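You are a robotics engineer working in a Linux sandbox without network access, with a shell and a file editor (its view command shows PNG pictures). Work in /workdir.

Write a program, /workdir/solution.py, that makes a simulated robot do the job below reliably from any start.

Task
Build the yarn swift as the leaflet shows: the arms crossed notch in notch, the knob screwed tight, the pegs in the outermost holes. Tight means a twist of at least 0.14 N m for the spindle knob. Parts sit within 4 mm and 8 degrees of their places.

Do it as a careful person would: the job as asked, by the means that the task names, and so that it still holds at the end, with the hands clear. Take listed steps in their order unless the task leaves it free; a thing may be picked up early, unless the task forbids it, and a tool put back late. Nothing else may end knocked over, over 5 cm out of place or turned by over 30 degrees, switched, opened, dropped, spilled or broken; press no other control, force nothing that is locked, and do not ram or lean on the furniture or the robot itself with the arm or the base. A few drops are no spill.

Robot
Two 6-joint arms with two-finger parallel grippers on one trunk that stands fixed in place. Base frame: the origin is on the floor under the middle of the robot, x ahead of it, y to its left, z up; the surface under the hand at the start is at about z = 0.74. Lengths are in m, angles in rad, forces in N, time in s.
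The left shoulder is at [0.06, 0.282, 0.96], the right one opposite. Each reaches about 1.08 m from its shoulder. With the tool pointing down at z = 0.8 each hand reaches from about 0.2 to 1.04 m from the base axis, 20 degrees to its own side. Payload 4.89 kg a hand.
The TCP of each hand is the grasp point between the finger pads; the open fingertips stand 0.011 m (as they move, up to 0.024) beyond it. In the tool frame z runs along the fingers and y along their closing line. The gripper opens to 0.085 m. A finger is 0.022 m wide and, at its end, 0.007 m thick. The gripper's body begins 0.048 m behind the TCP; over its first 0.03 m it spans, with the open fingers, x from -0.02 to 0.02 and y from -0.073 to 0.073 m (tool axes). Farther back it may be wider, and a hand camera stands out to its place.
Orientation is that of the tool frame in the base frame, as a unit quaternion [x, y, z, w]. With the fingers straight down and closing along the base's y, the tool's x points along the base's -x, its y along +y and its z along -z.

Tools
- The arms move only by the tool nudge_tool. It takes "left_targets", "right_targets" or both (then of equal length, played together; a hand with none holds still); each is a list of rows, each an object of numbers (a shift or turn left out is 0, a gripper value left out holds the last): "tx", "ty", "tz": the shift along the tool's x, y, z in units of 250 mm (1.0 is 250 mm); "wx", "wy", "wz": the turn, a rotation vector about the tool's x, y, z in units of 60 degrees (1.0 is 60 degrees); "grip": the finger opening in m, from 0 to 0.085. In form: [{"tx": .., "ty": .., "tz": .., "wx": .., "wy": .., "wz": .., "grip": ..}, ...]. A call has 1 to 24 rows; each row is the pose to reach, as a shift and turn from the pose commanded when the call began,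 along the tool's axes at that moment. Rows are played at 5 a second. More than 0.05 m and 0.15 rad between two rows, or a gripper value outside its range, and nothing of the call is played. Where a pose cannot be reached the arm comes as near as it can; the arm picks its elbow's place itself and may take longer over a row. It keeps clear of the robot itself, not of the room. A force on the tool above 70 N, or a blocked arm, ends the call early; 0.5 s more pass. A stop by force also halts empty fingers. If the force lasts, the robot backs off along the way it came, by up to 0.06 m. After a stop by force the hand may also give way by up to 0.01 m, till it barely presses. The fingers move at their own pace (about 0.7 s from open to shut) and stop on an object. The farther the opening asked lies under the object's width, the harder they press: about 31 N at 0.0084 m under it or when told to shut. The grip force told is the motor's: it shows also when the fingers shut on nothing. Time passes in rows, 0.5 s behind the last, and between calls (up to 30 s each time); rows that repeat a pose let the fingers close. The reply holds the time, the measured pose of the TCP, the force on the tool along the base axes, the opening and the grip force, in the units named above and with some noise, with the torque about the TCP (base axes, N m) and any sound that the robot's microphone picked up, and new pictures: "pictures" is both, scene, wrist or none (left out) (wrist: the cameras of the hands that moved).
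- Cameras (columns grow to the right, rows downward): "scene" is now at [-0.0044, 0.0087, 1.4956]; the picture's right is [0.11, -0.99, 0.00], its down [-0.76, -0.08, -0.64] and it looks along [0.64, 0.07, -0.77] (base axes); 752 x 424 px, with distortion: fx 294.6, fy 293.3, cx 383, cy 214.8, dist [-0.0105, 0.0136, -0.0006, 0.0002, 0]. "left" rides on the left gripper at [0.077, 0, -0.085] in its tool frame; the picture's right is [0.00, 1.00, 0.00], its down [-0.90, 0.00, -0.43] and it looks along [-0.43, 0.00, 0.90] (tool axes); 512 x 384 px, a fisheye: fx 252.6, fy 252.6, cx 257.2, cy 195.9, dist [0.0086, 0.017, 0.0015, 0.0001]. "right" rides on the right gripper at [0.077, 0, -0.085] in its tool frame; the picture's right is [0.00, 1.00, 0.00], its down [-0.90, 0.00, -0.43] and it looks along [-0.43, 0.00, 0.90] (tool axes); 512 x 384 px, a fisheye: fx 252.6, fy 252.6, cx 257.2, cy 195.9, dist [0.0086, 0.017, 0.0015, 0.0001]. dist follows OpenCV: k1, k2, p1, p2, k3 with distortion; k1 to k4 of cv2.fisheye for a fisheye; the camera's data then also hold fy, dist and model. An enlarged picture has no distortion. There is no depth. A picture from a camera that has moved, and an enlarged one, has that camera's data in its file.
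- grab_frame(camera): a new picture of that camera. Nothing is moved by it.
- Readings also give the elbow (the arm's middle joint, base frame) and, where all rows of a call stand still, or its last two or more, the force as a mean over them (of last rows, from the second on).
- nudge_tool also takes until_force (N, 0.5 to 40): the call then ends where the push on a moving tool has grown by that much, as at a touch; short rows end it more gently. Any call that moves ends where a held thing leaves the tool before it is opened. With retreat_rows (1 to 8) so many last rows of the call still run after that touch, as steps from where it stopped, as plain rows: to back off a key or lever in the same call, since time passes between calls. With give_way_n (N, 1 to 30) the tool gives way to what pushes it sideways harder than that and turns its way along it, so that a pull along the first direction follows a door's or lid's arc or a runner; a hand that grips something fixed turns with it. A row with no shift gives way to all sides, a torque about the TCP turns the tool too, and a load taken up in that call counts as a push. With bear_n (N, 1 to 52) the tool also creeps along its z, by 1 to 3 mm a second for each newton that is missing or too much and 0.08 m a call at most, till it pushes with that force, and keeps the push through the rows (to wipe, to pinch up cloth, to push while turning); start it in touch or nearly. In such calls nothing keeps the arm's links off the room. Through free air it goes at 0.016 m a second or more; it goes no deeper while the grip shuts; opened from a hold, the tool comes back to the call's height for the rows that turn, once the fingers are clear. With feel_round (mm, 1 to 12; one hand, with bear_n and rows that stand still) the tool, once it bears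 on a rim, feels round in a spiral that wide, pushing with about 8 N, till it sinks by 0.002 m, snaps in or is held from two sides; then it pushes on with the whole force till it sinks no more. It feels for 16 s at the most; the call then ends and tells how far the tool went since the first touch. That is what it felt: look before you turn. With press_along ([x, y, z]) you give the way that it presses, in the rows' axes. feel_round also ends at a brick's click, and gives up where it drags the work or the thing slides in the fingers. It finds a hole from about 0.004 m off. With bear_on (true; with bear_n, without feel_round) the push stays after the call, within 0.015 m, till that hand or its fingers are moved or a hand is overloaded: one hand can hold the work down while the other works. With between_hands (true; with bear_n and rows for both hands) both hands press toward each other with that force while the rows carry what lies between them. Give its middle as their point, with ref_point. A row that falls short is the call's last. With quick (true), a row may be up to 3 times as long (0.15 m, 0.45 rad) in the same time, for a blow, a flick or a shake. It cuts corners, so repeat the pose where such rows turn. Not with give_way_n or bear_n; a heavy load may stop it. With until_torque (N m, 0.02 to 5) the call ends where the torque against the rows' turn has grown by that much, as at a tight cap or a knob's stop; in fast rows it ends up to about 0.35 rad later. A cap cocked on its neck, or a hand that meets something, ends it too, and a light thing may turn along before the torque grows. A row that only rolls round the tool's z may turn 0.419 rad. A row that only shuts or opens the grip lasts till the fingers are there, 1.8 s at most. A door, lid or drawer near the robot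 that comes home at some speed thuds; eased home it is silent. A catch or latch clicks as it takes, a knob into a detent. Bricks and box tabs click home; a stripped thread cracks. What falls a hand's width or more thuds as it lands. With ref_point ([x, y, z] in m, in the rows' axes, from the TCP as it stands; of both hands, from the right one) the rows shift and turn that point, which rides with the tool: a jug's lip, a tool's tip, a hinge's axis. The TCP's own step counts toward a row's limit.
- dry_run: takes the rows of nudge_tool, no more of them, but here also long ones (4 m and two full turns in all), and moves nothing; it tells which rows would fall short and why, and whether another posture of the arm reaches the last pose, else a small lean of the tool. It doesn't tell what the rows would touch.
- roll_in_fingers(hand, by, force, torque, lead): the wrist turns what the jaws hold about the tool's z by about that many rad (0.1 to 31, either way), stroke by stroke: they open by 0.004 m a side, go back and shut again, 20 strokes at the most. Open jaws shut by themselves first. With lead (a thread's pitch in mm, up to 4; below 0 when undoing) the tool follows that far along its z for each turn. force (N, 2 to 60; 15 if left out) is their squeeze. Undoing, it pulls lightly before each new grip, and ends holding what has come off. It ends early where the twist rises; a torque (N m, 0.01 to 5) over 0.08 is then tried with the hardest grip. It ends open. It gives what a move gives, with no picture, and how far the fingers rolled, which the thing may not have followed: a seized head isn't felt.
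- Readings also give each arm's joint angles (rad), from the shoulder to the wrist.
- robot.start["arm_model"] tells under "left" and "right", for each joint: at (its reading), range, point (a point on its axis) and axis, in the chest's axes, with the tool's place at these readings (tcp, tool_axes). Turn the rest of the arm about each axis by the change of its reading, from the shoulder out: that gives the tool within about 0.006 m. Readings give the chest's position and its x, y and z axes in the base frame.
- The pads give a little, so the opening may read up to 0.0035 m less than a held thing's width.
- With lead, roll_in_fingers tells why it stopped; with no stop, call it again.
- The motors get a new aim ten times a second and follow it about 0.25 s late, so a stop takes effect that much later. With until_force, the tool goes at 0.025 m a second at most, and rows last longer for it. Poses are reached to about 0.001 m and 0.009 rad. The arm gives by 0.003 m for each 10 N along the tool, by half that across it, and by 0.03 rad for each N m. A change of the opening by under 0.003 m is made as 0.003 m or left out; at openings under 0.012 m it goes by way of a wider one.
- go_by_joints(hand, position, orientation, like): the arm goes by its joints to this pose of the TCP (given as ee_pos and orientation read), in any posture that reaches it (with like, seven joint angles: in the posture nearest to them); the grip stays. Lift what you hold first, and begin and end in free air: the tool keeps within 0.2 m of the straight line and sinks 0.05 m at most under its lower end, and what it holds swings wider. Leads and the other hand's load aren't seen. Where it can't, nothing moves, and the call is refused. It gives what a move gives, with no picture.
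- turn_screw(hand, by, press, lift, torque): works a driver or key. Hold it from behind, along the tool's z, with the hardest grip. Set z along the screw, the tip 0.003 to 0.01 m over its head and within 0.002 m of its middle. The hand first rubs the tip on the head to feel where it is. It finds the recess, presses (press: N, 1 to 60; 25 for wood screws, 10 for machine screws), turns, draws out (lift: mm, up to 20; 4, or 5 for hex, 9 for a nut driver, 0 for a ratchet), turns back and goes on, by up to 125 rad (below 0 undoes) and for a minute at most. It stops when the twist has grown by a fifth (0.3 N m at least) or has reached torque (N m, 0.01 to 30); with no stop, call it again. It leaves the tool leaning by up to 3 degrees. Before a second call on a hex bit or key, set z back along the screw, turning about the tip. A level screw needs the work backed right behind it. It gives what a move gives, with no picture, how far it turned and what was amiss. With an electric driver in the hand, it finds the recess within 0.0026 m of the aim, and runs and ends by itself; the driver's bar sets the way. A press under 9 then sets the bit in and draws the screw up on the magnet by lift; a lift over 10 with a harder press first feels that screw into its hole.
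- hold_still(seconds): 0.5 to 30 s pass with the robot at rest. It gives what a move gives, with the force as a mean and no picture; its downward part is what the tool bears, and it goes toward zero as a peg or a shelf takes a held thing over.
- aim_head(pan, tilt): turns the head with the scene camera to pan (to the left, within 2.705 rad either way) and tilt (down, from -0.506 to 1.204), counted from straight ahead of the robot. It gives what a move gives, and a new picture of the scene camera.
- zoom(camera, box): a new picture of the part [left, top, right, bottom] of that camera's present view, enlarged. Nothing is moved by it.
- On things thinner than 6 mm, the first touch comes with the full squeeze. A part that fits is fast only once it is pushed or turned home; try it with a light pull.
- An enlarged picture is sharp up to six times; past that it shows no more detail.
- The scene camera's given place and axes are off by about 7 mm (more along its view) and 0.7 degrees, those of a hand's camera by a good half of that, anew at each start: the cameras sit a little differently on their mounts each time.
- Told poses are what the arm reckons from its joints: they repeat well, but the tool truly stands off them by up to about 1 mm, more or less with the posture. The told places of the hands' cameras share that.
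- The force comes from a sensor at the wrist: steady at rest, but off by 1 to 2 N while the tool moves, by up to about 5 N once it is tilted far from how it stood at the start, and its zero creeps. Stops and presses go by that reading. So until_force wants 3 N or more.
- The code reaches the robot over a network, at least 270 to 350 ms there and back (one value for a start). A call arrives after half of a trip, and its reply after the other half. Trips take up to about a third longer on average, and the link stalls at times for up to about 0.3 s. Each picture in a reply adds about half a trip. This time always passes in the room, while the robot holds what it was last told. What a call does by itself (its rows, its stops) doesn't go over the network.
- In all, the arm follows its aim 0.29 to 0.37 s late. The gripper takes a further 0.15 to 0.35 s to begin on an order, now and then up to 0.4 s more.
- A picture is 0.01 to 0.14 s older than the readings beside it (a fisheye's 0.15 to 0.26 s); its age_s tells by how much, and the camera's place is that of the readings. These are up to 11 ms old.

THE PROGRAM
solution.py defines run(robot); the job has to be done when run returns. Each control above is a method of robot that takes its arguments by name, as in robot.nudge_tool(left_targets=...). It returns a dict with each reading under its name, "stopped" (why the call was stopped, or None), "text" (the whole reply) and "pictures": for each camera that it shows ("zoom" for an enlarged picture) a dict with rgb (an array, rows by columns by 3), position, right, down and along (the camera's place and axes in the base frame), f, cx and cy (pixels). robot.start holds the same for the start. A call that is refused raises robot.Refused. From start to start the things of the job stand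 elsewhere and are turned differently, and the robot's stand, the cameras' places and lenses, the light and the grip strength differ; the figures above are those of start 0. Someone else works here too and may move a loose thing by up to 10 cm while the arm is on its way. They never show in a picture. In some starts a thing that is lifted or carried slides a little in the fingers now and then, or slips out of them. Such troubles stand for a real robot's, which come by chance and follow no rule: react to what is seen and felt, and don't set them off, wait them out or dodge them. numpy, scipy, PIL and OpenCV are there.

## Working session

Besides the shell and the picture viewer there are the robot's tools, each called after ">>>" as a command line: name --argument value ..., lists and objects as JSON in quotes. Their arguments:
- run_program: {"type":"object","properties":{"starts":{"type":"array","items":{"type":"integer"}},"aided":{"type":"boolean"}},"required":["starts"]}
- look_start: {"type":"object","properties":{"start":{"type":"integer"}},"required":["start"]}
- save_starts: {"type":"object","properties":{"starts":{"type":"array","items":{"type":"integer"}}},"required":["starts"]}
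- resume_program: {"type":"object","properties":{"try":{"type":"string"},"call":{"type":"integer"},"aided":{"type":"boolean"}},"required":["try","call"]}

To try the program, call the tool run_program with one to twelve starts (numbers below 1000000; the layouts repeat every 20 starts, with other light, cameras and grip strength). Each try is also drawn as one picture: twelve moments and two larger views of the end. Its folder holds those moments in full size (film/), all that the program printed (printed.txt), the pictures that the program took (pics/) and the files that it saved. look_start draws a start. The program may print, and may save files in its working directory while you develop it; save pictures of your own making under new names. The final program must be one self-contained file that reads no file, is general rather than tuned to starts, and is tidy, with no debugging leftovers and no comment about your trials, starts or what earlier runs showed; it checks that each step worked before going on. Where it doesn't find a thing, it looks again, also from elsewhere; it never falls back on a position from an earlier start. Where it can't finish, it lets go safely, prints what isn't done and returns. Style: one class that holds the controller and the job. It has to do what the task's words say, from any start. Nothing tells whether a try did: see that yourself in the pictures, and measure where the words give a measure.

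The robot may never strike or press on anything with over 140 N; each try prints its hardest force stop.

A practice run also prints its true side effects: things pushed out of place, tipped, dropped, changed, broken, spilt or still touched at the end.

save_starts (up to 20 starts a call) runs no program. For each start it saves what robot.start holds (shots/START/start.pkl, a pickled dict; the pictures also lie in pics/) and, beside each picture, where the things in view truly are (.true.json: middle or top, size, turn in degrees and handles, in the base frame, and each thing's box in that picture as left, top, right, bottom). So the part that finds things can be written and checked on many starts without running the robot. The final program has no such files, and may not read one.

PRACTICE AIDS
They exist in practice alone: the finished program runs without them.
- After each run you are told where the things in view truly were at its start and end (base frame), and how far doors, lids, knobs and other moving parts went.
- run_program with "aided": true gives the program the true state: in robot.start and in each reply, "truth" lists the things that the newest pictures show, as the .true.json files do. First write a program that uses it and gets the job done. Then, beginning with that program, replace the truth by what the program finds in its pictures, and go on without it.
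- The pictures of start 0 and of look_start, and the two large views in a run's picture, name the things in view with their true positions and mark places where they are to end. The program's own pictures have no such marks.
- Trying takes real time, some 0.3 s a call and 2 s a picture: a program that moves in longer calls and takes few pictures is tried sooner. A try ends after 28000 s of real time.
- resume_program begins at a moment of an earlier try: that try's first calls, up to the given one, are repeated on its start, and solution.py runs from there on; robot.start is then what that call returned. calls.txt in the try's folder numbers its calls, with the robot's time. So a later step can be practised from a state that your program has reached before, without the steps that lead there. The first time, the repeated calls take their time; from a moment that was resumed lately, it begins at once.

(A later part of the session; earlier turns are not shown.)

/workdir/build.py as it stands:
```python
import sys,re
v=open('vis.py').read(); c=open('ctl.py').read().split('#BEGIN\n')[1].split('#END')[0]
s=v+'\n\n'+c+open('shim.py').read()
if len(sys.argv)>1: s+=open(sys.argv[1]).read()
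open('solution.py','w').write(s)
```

```bash
cd /workdir && sed -n 521,1038p ctl.py
```

```text
        """The loose part that was seen standing just like this before, if there is one."""
        for thing in self.loose:
            same = thing.kind == kind or thing.kind == OTHER.get(kind)
            standing = thing.support and abs(thing.pose[2, 2]) > 0.999
            if same and standing and apart(thing.pose[:3, 3], pose[:3, 3]) < 0.006:
                if "arm" not in kind or abs(wrapped(heading(thing.pose) - heading(pose), np.pi)) < 0.02:
                    return thing
        return None

    def find_arms(self, hand, centre):
        """The loose arms that lie flat; one that lies the wrong way up is given as a flipped one."""
        shot, seen = self.look(hand), []
        for pose in arms_by_holes(shot, centre + (SLEEPER_TOP + ARM_HEIGHT) * UP):
            pose = fit(shot, "upper arm", pose, leeway(0.004, 0.004, 0, 0.03), windows=(2, 1.5)).pose
            if apart(pose[:3, 3], self.foot) < 0.05 or any(apart(pose[:3, 3], arm.pose[:3, 3]) < 0.02 for arm in seen):
                continue
            arm = self.known("upper arm", pose)
            if not arm:
                close = self.look(hand, body("upper arm", pose), 0.015)
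                arm = best_of(Loose(kind, *close_up(close, kind, pose, 0.004)) for kind in ("lower arm", "upper arm"))
                note("arm", arm.kind, Sighting(*arm[1:]))
            if sum(other.kind == arm.kind for other in seen) >= self.wanted(arm.kind):
                arm = Loose(OTHER[arm.kind], flipped(arm.kind, arm.pose), arm.support)
            if arm.support > 0.5:
                seen.append(arm)
        return seen

    def find_standing(self, hand, shot, centre):
        """The loose turned parts that stand upright."""
        hints = [Loose(kind, *hint) for kind in PARTS if self.wanted(kind) and kind in SECTIONS
                 for hint in search(shot, kind, frame(centre + TRAY_FLOOR * UP), PATCH, leeway(1, 0.004),
                                    self.wanted(kind) + 4)
                 if hint.support > 0.42 and apart(hint.pose[:3, 3], self.foot) > 0.085]
        seen = []
        for kind, pose, support in sorted(hints, key=lambda hint: (not self.known(*hint[:2]), -hint.support)):
            thing, points = self.known(kind, pose), body(kind, pose)
            if not thing and share_in_view(shot, points) > 0.4:
                thing = Loose(kind, *search(self.look(hand, points), kind, pose, 0.004, leeway(0.004, 0.004))[0])
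                note("  checked", kind, round(support, 2), Sighting(*thing[1:]))
            if thing and thing.support > 0.55 and not any(thing is other for other in seen):
                seen.append(thing)
                mask_out(shot, points)
        return seen

    def doubted(self, kind, pose):
        """Whether the hand has come for a part at this spot twice and found none."""
        return sum(apart(middle_of(kind, pose), spot) < 0.01 for spot in self.phantoms) >= 2

    def look_closer(self, hand, kind, pose):
        """The toppled part that may lie about here, as an enlarged picture shows it."""
        shot = self.look(hand, body(kind, pose), 0.015)
        across = unit(np.cross(UP, pose[:3, 2]))
        starts = [stepped(pose, np.r_[0, 0, 0, pitch * across + yaw * UP])
                  for pitch in (0, -0.2, 0.2) for yaw in (0, -0.08, 0.08)]
        starts = [frame(middle_of(kind, pose) - middle_of(kind, start)) @ start for start in starts]
        fitted = [close_up(shot, kind, start, 0.004).pose for start in starts]
        return best_of(Loose(kind, found, both_ways(shot, kind, found)) for found in fitted)

    def find_toppled(self, hand, shot, centre, kind):
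        """A loose part of this kind that has fallen over, as a list of one or none."""
        model, floor = ("notch", SLEEPER_TOP) if "arm" in kind else (kind, TRAY_FLOOR)
        priors = [resting(kind, turn(yaw * UP) @ turn([fall, 0, 0]), centre + floor * UP) for fall in PARTS[kind].falls
                  for yaw in np.radians(np.arange(0, 1 if fall == np.pi else 360, 6))]
        hints = [Sighting(pose, both_ways(shot, model, pose) * share_in_view(shot, body(kind, pose))) for prior in priors
                 for pose, _ in search(shot, model, prior, PATCH, leeway(1, 0.004, 0.03, 0.1))]
        checked = []
        for pose, support in sorted(hints, key=lambda hint: -hint.support):
            pose = flipped(kind, pose) if kind == "upper arm" else pose
            if support < 0.38 or len(checked) == 4 or any(thing.support > 0.7 for thing in checked):
                break
            if all(apart(middle_of(kind, pose), middle_of(kind, thing.pose)) > 0.012 for thing in checked):
                thing = self.look_closer(hand, kind, pose)
                checked.append(thing._replace(support=0.0) if self.doubted(kind, thing.pose) else thing)
                note("  toppled", kind, Sighting(pose, support), Sighting(*checked[-1][1:]), middle_of(kind, thing.pose) * 1e3)
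        return [best_of(checked)] if any(thing.support > 0.55 for thing in checked) else []

    def survey(self, point, kinds, toppled=False):
        """Looks over the bench around point for loose parts, above all for these kinds; gives those it sees."""
        centre = np.r_[point[:2], self.foot[2]]
        hand = self.look_down_on(centre)
        shot = self.look(hand, centre + corners_of([(-PATCH, -PATCH, 0), (PATCH, PATCH, 0)]), 0.015)
        seen = self.find_standing(hand, shot._replace(free=shot.free.copy()), centre)
        if any("arm" in kind for kind in kinds):
            seen += self.find_arms(hand, centre)
        seen = [thing for thing in seen if not self.doubted(thing.kind, thing.pose)]
        for kind, pose in self.obstacles(seen):
            mask_out(shot, apply(pose, surface(kind)), 0)
        for kind in kinds if toppled else ():
            if all(thing.kind != kind for thing in seen):
                seen += self.find_toppled(hand, shot, centre, kind)
        unseen = [thing for thing in self.loose
                  if all(apart(thing.pose[:3, 3], other.pose[:3, 3]) > 0.015 for other in seen)]
        likely = seen + sorted(unseen, key=lambda thing: -apart(thing.pose[:3, 3], centre))
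        self.loose = [thing for kind in PARTS for thing in [one for one in likely if one.kind == kind][:self.wanted(kind)]]
        return seen

    def patches(self):
        """Places from which the bench around the foot is seen piece by piece, those beside it first."""
        rows = ((-0.06, (0.34, -0.34)), (-0.18, (0,)), (-0.06, (-0.2, -0.5, 0.2, 0.5)),
                (-0.2, (0.48, 0.25, -0.25, -0.48)), (0.06, (-0.48, -0.25, 0, 0.25, 0.48)))
        return [self.foot + [x, y, 0] for x, ys in rows for y in ys]

    def missing(self):
        return [kind for kind in PARTS if sum(thing.kind == kind for thing in self.loose) < self.wanted(kind)]

    def take_stock(self):
        for point in self.patches():
            if self.missing():
                self.survey(point, self.missing() if abs(point[1] - self.foot[1]) < 0.3 else [])
        note("stock", self.missing(), *("\n  %s %s %.2f" % (t.kind, t.pose[:3, 3] * 1e3, t.support) for t in self.loose))
        self.mark_trays()

    def mark_trays(self):
        """Notes the racks, each known by its pair of pegs, and the rims of the trays that they stand in."""
        for first, second in combinations([thing.pose[:3, 3] for thing in self.loose if thing.kind == "peg"], 2):
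            if abs(apart(first, second) - 0.09) < 0.005:
                middle, along = (first + second) / 2, first - second
                rack = frame((*middle[:2], self.foot[2]), turn(np.arctan2(along[1], along[0]) * UP))
                boxes = [[(-0.08, -0.015, 0), (0.08, 0.015, 0.024)]]
                for side in (-1, 1):
                    boxes += [np.sort([(side * 0.115, -0.15, 0), (side * 0.12, 0.15, 0.023)], 0),
                              np.sort([(-0.12, side * 0.145, 0), (0.12, side * 0.15, 0.023)], 0)]
                self.fixtures = np.vstack([self.fixtures, *(apply(rack, filled(box)) for box in boxes)])

    def locate(self, kind, side):
        """A loose part of this kind, seen just now, by choice from this side of the bench; it is sought where it was,
        and then all over the bench."""
        places = sorted((middle_of(kind, thing.pose) for thing in self.loose if thing.kind == kind),
                        key=lambda point: -side * point[1]) or [self.aim[self.hand][:3, 3].copy()]
        for point in places + sorted(self.patches(), key=lambda point: apart(point, places[0])):
            seen = [thing for thing in self.survey(point, [kind], toppled=True) if thing.kind == kind]
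            if seen:
                return min(seen, key=lambda thing: apart(thing.pose[:3, 3], point))
        raise LookupError("no loose %s is to be seen" % kind)

    # ---- picking up and letting go

    def grasp_tilt(self, hand, kind, end):
        """The least tilt of the hand on the part with which the arm reaches the part's place."""
        _, target, mouth = self.target(kind, end)
        over = frame(apply(target, mouth) + [0.015, 0, 0.02])
        for tilt in np.arange(0, 0.65, 0.1) if PARTS[kind].hold > 0.02 else [0.0]:
            tool = grasp_pose(kind, over, bearing(hand, over[:3, 3]), tilt)
            if reachable(hand, self.overhead(tool, Held(hand, kind, np.linalg.inv(tool) @ over, over))):
                break
        return tilt

    def best_grasp(self, hand, kind, pose, end, others, floor=0.0):
        """The grasp that the arm can take and that leaves the hand the most room among the points others."""
        tilt = self.grasp_tilt(hand, kind, end) if pose[2, 2] > 0.7 else 0.0

        def merit(grasp):
            possible = reachable(hand, raised(grasp.tool, 0.07)) and lowest(grasp.tool, grasp.width) > floor
            space, yaw = room(grasp, others), wrapped(heading(grasp.tool) + np.pi + 0.3 * ("arm" in kind))
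            return possible, space > 0.5 * MM, space - grasp.cost - MM * abs(yaw)

        grasp = max(grasps(kind, pose, tilt), key=merit)
        note("grasp", kind, "yaw", np.degrees(wrapped(heading(grasp.tool) + np.pi)).round(), "tilt", tilt, np.array(grasp[2:]) * 1e3, [bool(v) for v in merit(grasp)[:2]], round(room(grasp, others) * 1e3, 1))
        return grasp

    def take(self, hand, kind, grasp):
        """Lowers the open hand round the part and shuts it; gives how the part then sits in the hand."""
        self.move(hand, just_above(kind, grasp))
        if self.lower(hand, self.aim[hand][2, 3] - grasp.tool[2, 3]):
            note("touched", (self.tool(hand)[2, 3] - grasp.tool[2, 3]) * 1e3)
            if self.tool(hand)[2, 3] > grasp.tool[2, 3] + 0.006:
                fingertips = [box[1] * [0, 1, 1] for box in gripper_boxes(self.opening(hand))[::4]]
                self.fixtures = np.vstack([self.fixtures, apply(self.tool(hand), fingertips)])
                raise RuntimeError("the fingers met something beside the %s" % kind)
            self.move(hand, raised(self.aim[hand], MM))
        self.set_grip(hand, 0)
        note("gripped", self.opening(hand), self.reading[hand + "_ft_force"], step_between(grasp.tool, self.tool(hand)) * 1e3)
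        if abs(self.opening(hand) + 0.0015 - grasp.width) > 0.0045:
            self.phantoms.append(middle_of(kind, grasp.part))
            self.set_grip(hand, max(grasp.width, self.opening(hand)) + SPARE)
            raise RuntimeError("the fingers did not shut on the %s" % kind)
        grip = np.linalg.inv(self.tool(hand)) @ grasp.part
        return frame((0, -middle_of(kind, grip)[1], 0)) @ grip

    def shove(self, hand, kind, pose, others):
        """Drags a lying part away from what is too close beside it, with the shut fingertips on its top."""
        points, middle = body(kind, pose), middle_of(kind, pose)
        along = unit(pose[:3, 0 if "arm" in kind else 2] * [1, 1, 0])
        side = np.cross(UP, along)
        away = -side * np.sign(side @ (others[np.argmin(np.linalg.norm(others - middle, axis=1))] - middle))
        top = points[np.argmax(points[:, 2])]
        spot = middle if "arm" in kind else middle + along * (along @ (top - middle)) - 0.006 * away
        yaw = wrapped(np.arctan2(side[1], side[0]), np.pi)
        self.travel(hand, frame((*spot[:2], top[2] + fingertip(0) + 0.008), pointing_down(yaw)), 0)
        if self.lower(hand, 0.02, 0.01, 0.01):
            note("shove", away, self.tool(hand)[:3, 3] * 1e3, top * 1e3)
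            way = self.aim[hand][:3, :3].T @ away
            self.play(hand, np.outer(np.arange(1, 17) * 0.0015, np.r_[way, 0, 0, 0]), bear_n=4.0)
            self.aim[hand] = self.tool(hand)

    def pick(self, thing, end):
        kind, pose, _ = thing
        hand = self.hand_for(pose[:3, 3])
        loose = [other for other in self.loose if other is not thing]
        things = self.obstacles(other for other in loose if other.support) + [("foot", frame(self.foot))]
        others = np.vstack([self.fixtures, *(apply(place, surface(other)) for other, place in things)])
        others = others[apart(others, pose[:3, 3]) < 0.2]
        bottom = body(kind, pose)[:, 2].min()
        stacked = "arm" in kind and bottom > self.foot[2] + SLEEPER_TOP + 0.008
        grasp = self.best_grasp(hand, kind, pose, end, others, bottom + 0.005 * stacked)
        self.travel(hand, raised(just_above(kind, grasp), 0.026), grasp.width + SPARE)
        shot = self.look(hand, body(kind, pose))
        found, support = close_up(shot, kind, grasp.part, 0.008)
        note("pick", kind, Sighting(found, support), (found[:3, 3] - grasp.part[:3, 3]) * 1e3)
        if support < 0.45:
            self.phantoms.append(middle_of(kind, pose))
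            self.loose = loose + [thing._replace(support=0.0)]
            raise RuntimeError("the %s is not where it was" % kind)
        sunk, toward_eye = self.foot[2] - body(kind, found)[:, 2].min(), shot.camera[:3, 3] - middle_of(kind, found)
        found = frame(toward_eye * max(sunk, 0) / toward_eye[2]) @ found
        grasp = grasp._replace(part=found, tool=found @ np.linalg.inv(grasp.part) @ grasp.tool)
        try:
            self.held = Held(hand, kind, self.take(hand, kind, grasp), found)
        except RuntimeError:
            lying = "arm" in kind or abs(pose[2, 2]) < 0.7
            if lying and room(grasp, others) < MM and apart(pose[:3, 3], self.foot) > 0.05:
                self.shove(hand, kind, found, others)
            raise
        self.loose = loose

    def hold_out(self):
        """Holds a toppled part out between the arms with the hand level, which turns it upright by a quarter."""
        hand, kind = self.held[:2]

        def holding(roll, tilt):
            rotation = pointing_down(bearing(hand, MEETING_POINT), tilt) @ turn(roll * UP)
            return frame(MEETING_POINT - rotation @ middle_of(kind, self.held.grip), rotation)

        roll = max((np.pi / 2, -np.pi / 2, 0), key=lambda roll: round((holding(roll, np.pi / 2) @ self.held.grip)[2, 2]))
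        self.travel(hand, holding(roll, 0))
        self.check_grip(self.look(hand, body(kind, self.tool(hand) @ self.held.grip), 0.018))
        self.move(hand, holding(roll, np.pi / 2))

    def hand_over(self, end):
        """Takes the part that one hand holds out from above with the other one."""
        giver, kind, grip, origin = self.held
        taker, pose, opening = OTHER[giver], self.tool(giver) @ grip, self.opening(giver) + SPARE
        others = np.vstack([apply(self.tool(giver), filled(box, 0.005)) for box in hand_boxes(opening)])
        grasp = self.best_grasp(taker, kind, pose, end, others)
        over = raised(grasp.tool, 0.07)
        self.move(taker, raised(self.aim[taker], over[2, 3] - self.aim[taker][2, 3]))
        self.travel(taker, over, grasp.width + SPARE)
        try:
            grip = self.take(taker, kind, grasp)
        except self.troubles:
            self.move(taker, over)
            raise
        if "arm" in kind:
            rotation = turn(wrapped(heading(origin) - heading(pose), np.pi) * UP) @ pose[:3, :3]
            spot = np.r_[middle_of(kind, origin)[:2], body(kind, origin)[:, 2].min()]
        else:
            rotation, spot = grasp.part[:3, :3], self.foot + [0.09, SIDES[taker] * 0.13, 0]
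        self.held, self.hand = Held(taker, kind, grip, resting(kind, rotation, spot)), taker
        try:
            self.set_grip(giver, opening)
        finally:
            self.move(giver, self.aim[giver] @ frame((0, 0, -0.08)))
        self.park(giver)

    def release(self):
        hand, self.held = self.held.hand, None
        self.set_grip(hand, self.opening(hand) + SPARE + 0.002)
        self.rise(hand)

    def go_through(self, *actions):
        """Does each of the actions, also where one before it has failed."""
        for action in actions:
            try:
                action()
            except self.troubles as trouble:
                print("While clearing the hands: %s" % trouble)

    def let_go(self):
        """Sets a part that is still in the hand down where it came from, and lifts the hand clear."""
        if self.held:
            hand, kind, grip, origin = self.held
            place = origin @ np.linalg.inv(grip)
            self.go_through(partial(self.take_over, hand), partial(self.travel, hand, raised(place, 0.025)))
            depth = max(self.aim[hand][2, 3] - place[2, 3], 0) + 0.002
            self.go_through(partial(self.lower, hand, depth, slow_first=0.01, sway=MM * (kind == "peg")))
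            self.loose.append(Loose(kind, origin, 0.0))
        self.go_through(self.release if self.held else partial(self.rise, self.hand))

    # ---- putting in place

    def seat(self, kind, end=0):
        """Where the part belongs; end counts the ends of the cross, from that of the lower arm on the right."""
        quarter = end if PARTS[kind].count > 1 else kind == "upper arm"
        pose = frame(self.foot + PARTS[kind].level * UP, turn((self.cross + quarter * np.pi / 2) * UP))
        return pose @ frame((ARM_HOLES[-1] * (PARTS[kind].count > 1), 0, 0))

    def target(self, kind, end):
        """What the part goes onto or into: its kind, its pose, and the point of it where the part enters."""
        if kind == "peg":
            return "arm end", raised(self.seat(kind, end), TENON), np.zeros(3)
        if kind == "roller":
            return "peg", self.seat("peg", end), PARTS["peg"].height * UP
        return "tip", frame(self.foot + SPINDLE_HEIGHT * UP), np.zeros(3)

    def holding_at(self, point):
        """The tool pose that holds the part upright at point, and an arm along its seat."""
        hand, kind, grip, _ = self.held
        yaw = heading(self.seat(kind)) if "arm" in kind else bearing(hand, point)
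        rotation = swing(pointing_down(yaw) @ grip[:3, 2], UP) @ pointing_down(yaw)
        if "arm" in kind:
            rotation = turn(wrapped(yaw - heading(rotation @ grip[:3, :3]), np.pi) * UP) @ rotation
        return frame(point - rotation @ grip[:3, 3], rotation)

    def check_grip(self, shot):
        """Finds how the part sits in the fingers now, where it may have slid or swung."""
        hand, kind, grip, _ = self.held
        tool = shot.camera @ np.linalg.inv(self.mount[hand])
        spread = leeway(0.003, 0.003, 0.04, 0.02) if "arm" in kind else leeway(0.002, 0.002, 0.003)
        shifted = (tool @ frame((0, 0, slide), turn([0, angle, 0])) @ grip
                   for slide in (0, 0.005, 0.01) for angle in np.linspace(-0.3, 0.3, 13))
        found = unless_beaten(search(shot, kind, tool @ grip, 0.006, spread)[0],
                              (search(shot, kind, pose, 0.006, spread, 1)[0] for pose in shifted))
        note("in hand", kind, found, "change", step_between(grip, np.linalg.inv(tool) @ found.pose) * 1e3, "open", self.opening(hand))
        if found.support < 0.4:
            raise RuntimeError("the %s is not seen clearly in the hand" % kind)
        self.held = self.held._replace(grip=np.linalg.inv(tool) @ found.pose)
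        mask_out(shot, outline(shot, kind, found.pose)[0])

    def take_aim(self, end):
        """Holds the part beside its target and sights both in one picture; gives the point where it enters."""
        hand, kind = self.held[:2]
        target_kind, target, mouth = self.target(kind, end)
        beyond = turn(bearing(hand, target[:3, 3]) * UP)[:, 0] * (0.006 + PARTS[kind].width * 0.3)
        aside = self.seat(kind)[:3, 1] * 0.03 if "arm" in kind else beyond
        self.travel(hand, self.holding_at(apply(target, mouth) + 0.02 * UP + aside))
        shot = self.look(hand, np.vstack([body(kind, self.tool(hand) @ self.held.grip), apply(target, mouth)]), 0.018)
        self.check_grip(shot)
        found = search(shot, target_kind, target, 0.008,
                       leeway(0.004, 0.0003, 0.02 * (target_kind == "peg"), 0.02 * (target_kind == "arm end")))[0]
        note("target", target_kind, found, (apply(found.pose, mouth) - apply(target, mouth)) * 1e3)
        if found.support < 0.45:
            raise RuntimeError("the place for the %s is not where it was" % kind)
        if target_kind != "tip":
            self.cross += wrapped(np.arctan2(*(found.pose[:3, 3] - self.foot)[1::-1]) - heading(target))
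        elif kind == "upper arm":
            lower = fit(shot, "lower arm", self.seat("lower arm"), leeway(0.001, 0.001, 0.01, 0.05))
            note("lower", lower)
            if lower.support > 0.4:
                self.cross = heading(lower.pose)
                mouth = np.clip((lower.pose - found.pose)[:3, 3] * [0.7, 0.7, 0], -0.6 * MM, 0.6 * MM)
        return apply(found.pose, mouth)

    def home(self, level):
        """Whether the held part has come down far enough to be let go."""
        hand, kind, grip, _ = self.held
        note("inserted", (apply(self.tool(hand), grip[:3, 3])[2] - level) * 1e3, self.reading[hand + "_ft_force"], self.tool(hand)[:3, 3] * 1e3)
        return apply(self.tool(hand), grip[:3, 3])[2] < level + PARTS[kind].slack

    def insert(self, end):
        """Lowers the part onto its place, a little too far: the cross gives way, so only a stop tells of a miss."""
        hand, kind = self.held[:2]
        force = 10.0 if kind in ("column", "ring", "collar", "knob") else 5.0
        for attempt in range(5):
            point, level = self.take_aim(end) + 0.003 * UP, self.seat(kind, end)[2, 3]
            self.move(hand, self.holding_at(point))
            sway = min(0.8 + attempt * 0.3, 1.5) * MM * (kind == "peg")
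            self.lower(hand, point[2] - level + 0.003, 0.009, 0.008, force, sway)
            for radius in () if kind == "peg" else (1.2, 1.5, 1.8):
                if not self.home(level):
                    self.jiggle(hand, radius * MM)
            if self.home(level):
                return
        raise RuntimeError("the %s does not go home" % kind)

    def sight_on(self, kind, seat):
        """The part as a picture shows it in this place or a little above it; None if it isn't there."""
        hand = self.hand
        if apart(self.aim[hand][:3, 3], seat[:3, 3]) > 0.05 or self.aim[hand][2, 3] > seat[2, 3] + 0.16:
            hand = self.hand_for(seat[:3, 3])
            self.view_from(hand, frame(seat[:3, 3] + (PARTS[kind].height + 0.05) * UP, pointing_down()))
        shot = self.look(hand, body(kind, seat), 0.015)
        spread = leeway(0.001, 0.003, 0.02, 0.05) if "arm" in kind else leeway(0.002, 0.003, 0.02)
        found = best_of(search(shot, kind, raised(seat, rise), 0.004, spread)[0] for rise in (0, 0.005, 0.01))
        note("sits", kind, found, (found.pose[:3, 3] - seat[:3, 3]) * 1e3)
        return Loose(kind, *found) if found.support > 0.45 else None

    def sits(self, thing, seat):
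        return thing is not None and abs(thing.pose[2, 3] - seat[2, 3]) < 0.003

    def find_swift(self):
        """Looks again where the foot stands and how the cross is turned."""
        shot = self.look(self.look_down_on(self.foot))
        found = unless_beaten(fit(shot, "foot", frame(self.foot), leeway(0.003, 0.0003)),
                              search(shot, "foot", frame(self.foot), 0.13, leeway(0.1, 0.0003)))
        note("foot", found)
        if found.support > 0.35 and apart(found.pose[:3, 3], self.foot) > 0.002:
            self.foot = found.pose[:3, 3]
        if not self.wanted("lower arm"):
            kind, period = ("lower arm", np.pi) if self.wanted("upper arm") else ("upper arm", np.pi / 2)
            seat = self.seat(kind)
            found = best_of(fit(shot, kind, seat @ frame(rotation=turn(yaw * UP)), leeway(0.002, 0.002, 0, 0.05))
                            for yaw in np.radians(np.arange(-90, 90, 2)))
            note("cross", found)
            if found.support > 0.45:
                self.cross += wrapped(heading(found.pose) - heading(seat), period)

    def put_on(self, kind, end=0, side=0):
        """Brings a part to its place and sees it sit there; after any trouble it looks again and begins anew."""
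        there = None
        for _ in range(10):
            offered = False
            try:
                self.pick(there or self.locate(kind, side), end)
                while self.held.grip[2, 2] > -0.7:
                    self.hold_out()
                    self.hand_over(end)
                offered = True
                self.insert(end)
                self.release()
            except self.troubles as trouble:
                print("Trouble with the %s: %s" % (kind, trouble))
                note("TROUBLE")
                self.let_go()
                self.find_swift()
            there = self.sight_on(kind, self.seat(kind, end)) if offered or there else None
            if there:
                self.loose = [thing for thing in self.loose
                              if thing.kind != kind or apart(thing.pose[:3, 3], there.pose[:3, 3]) > 0.05]
            if self.sits(there, self.seat(kind, end)):
                self.cross = heading(there.pose) if kind == "lower arm" else self.cross
                self.placed.append((kind, end))
                return
        raise RuntimeError("the %s could not be put on" % kind)

    def twist(self, hand):
        """Twists the knob on by hand, little by little; gives the greatest twist that it stood."""
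        rest, greatest = self.reading[hand + "_torque"][2], 0.0
        self.set_grip(hand, 0)
        for _ in range(12):
            self.play(hand, np.outer([0.01, 0.02, 0.02, 0.02], [0, 0, 0, 0, 0, 1]))
            greatest = max(greatest, self.reading[hand + "_torque"][2] - rest)
            note("twist", self.reading[hand + "_torque"][2] - rest)
            if greatest >= TWIST_AIM:
                break
        self.set_grip(hand, PARTS["knob"].width + SPARE)
        return greatest

    def tighten(self):
        hand, part = self.hand, PARTS["knob"]
        for _ in range(6):
            self.travel(hand, raised(grasp_pose("knob", self.seat("knob"), 0), 0.04), part.width + SPARE)
            shot = self.look(hand, body("knob", self.seat("knob")), 0.015)
            knob = best_of(fit(shot, "knob", frame(self.foot + level * UP), leeway(0.002, 0.002, 0.02))
                           for level in np.linspace(KNOB_HOME, part.level, 4))
            note("knob", knob)
            if knob.support < 0.45:
                raise RuntimeError("the knob is not on the spindle")
            grasp = grasp_pose("knob", frame(knob.pose[:3, 3]), 0)
            self.move(hand, raised(grasp, 0.025))
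            self.lower(hand, 0.025)
            for _ in range(3):
                reply = self.call("roll_in_fingers", hand=hand, by=24.0, force=15.0, torque=TWIST_AIM, lead=THREAD_LEAD)
                self.aim[hand] = self.tool(hand)
                level = knob.pose[2, 3] + self.aim[hand][2, 3] - grasp[2, 3] - self.foot[2]
                note("rolled", level * 1e3, reply["stopped"])
                if reply["stopped"] or level < KNOB_HOME - MM:
                    break
            tight = self.twist(hand) >= TWIST_LEAST
            self.rise(hand)
            home = frame(self.foot + KNOB_HOME * UP)
            if tight and self.sits(self.sight_on("knob", home), home):
                return
        raise RuntimeError("the knob does not get tight")

    # ---- the job

    def prepare(self):
        for attempt in range(3):
            try:
                self.get_bearings()
                break
            except RuntimeError as trouble:
                if attempt == 2:
                    raise
                print("Looking again: %s" % trouble)
        self.take_stock()

    def put_on_ends(self, kind):
        """Serves the four ends of the cross, first the two that suit the working hand, each pair from its side."""
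        self.find_swift()
        side = SIDES[self.hand]
        across = side * np.array([0.3 * np.sign(self.foot[1]), 1, 0])
        for index, end in enumerate(sorted(range(4), key=lambda end: -across @ self.seat(kind, end)[:3, 3])):
            self.put_on(kind, end, side if index < 2 else -side)

    def steps(self):
        steps = [("finding the parts", self.prepare)]
        steps += [(kind, partial(self.put_on, kind)) for kind, part in PARTS.items() if part.count == 1]
        steps += [("tightening the knob", self.tighten)]
        return steps + [(kind + "s", partial(self.put_on_ends, kind)) for kind in ("peg", "roller")]

    def build(self):
        steps = self.steps()
        try:
            while steps:
                steps[0][1]()
                steps.pop(0)
        except (*self.troubles, LookupError) as trouble:
            print("Stopped: %s. Not done: %s." % (trouble, ", ".join(name for name, _ in steps)))
        else:
            print("The swift is built.")
        self.go_through(self.let_go, *(partial(self.park, hand) for hand in SIDES))


def run(robot):
    SwiftBuilder(robot).build()
#END
def note(*a): pass
```

```bash
cd /workdir && python3 build.py stress.py && python3 -c "import ast;ast.parse(open('solution.py').read())" && df -h /workdir | tail -1
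```

```text
/dev/vda        252G  3.0G   79G   4% /
```

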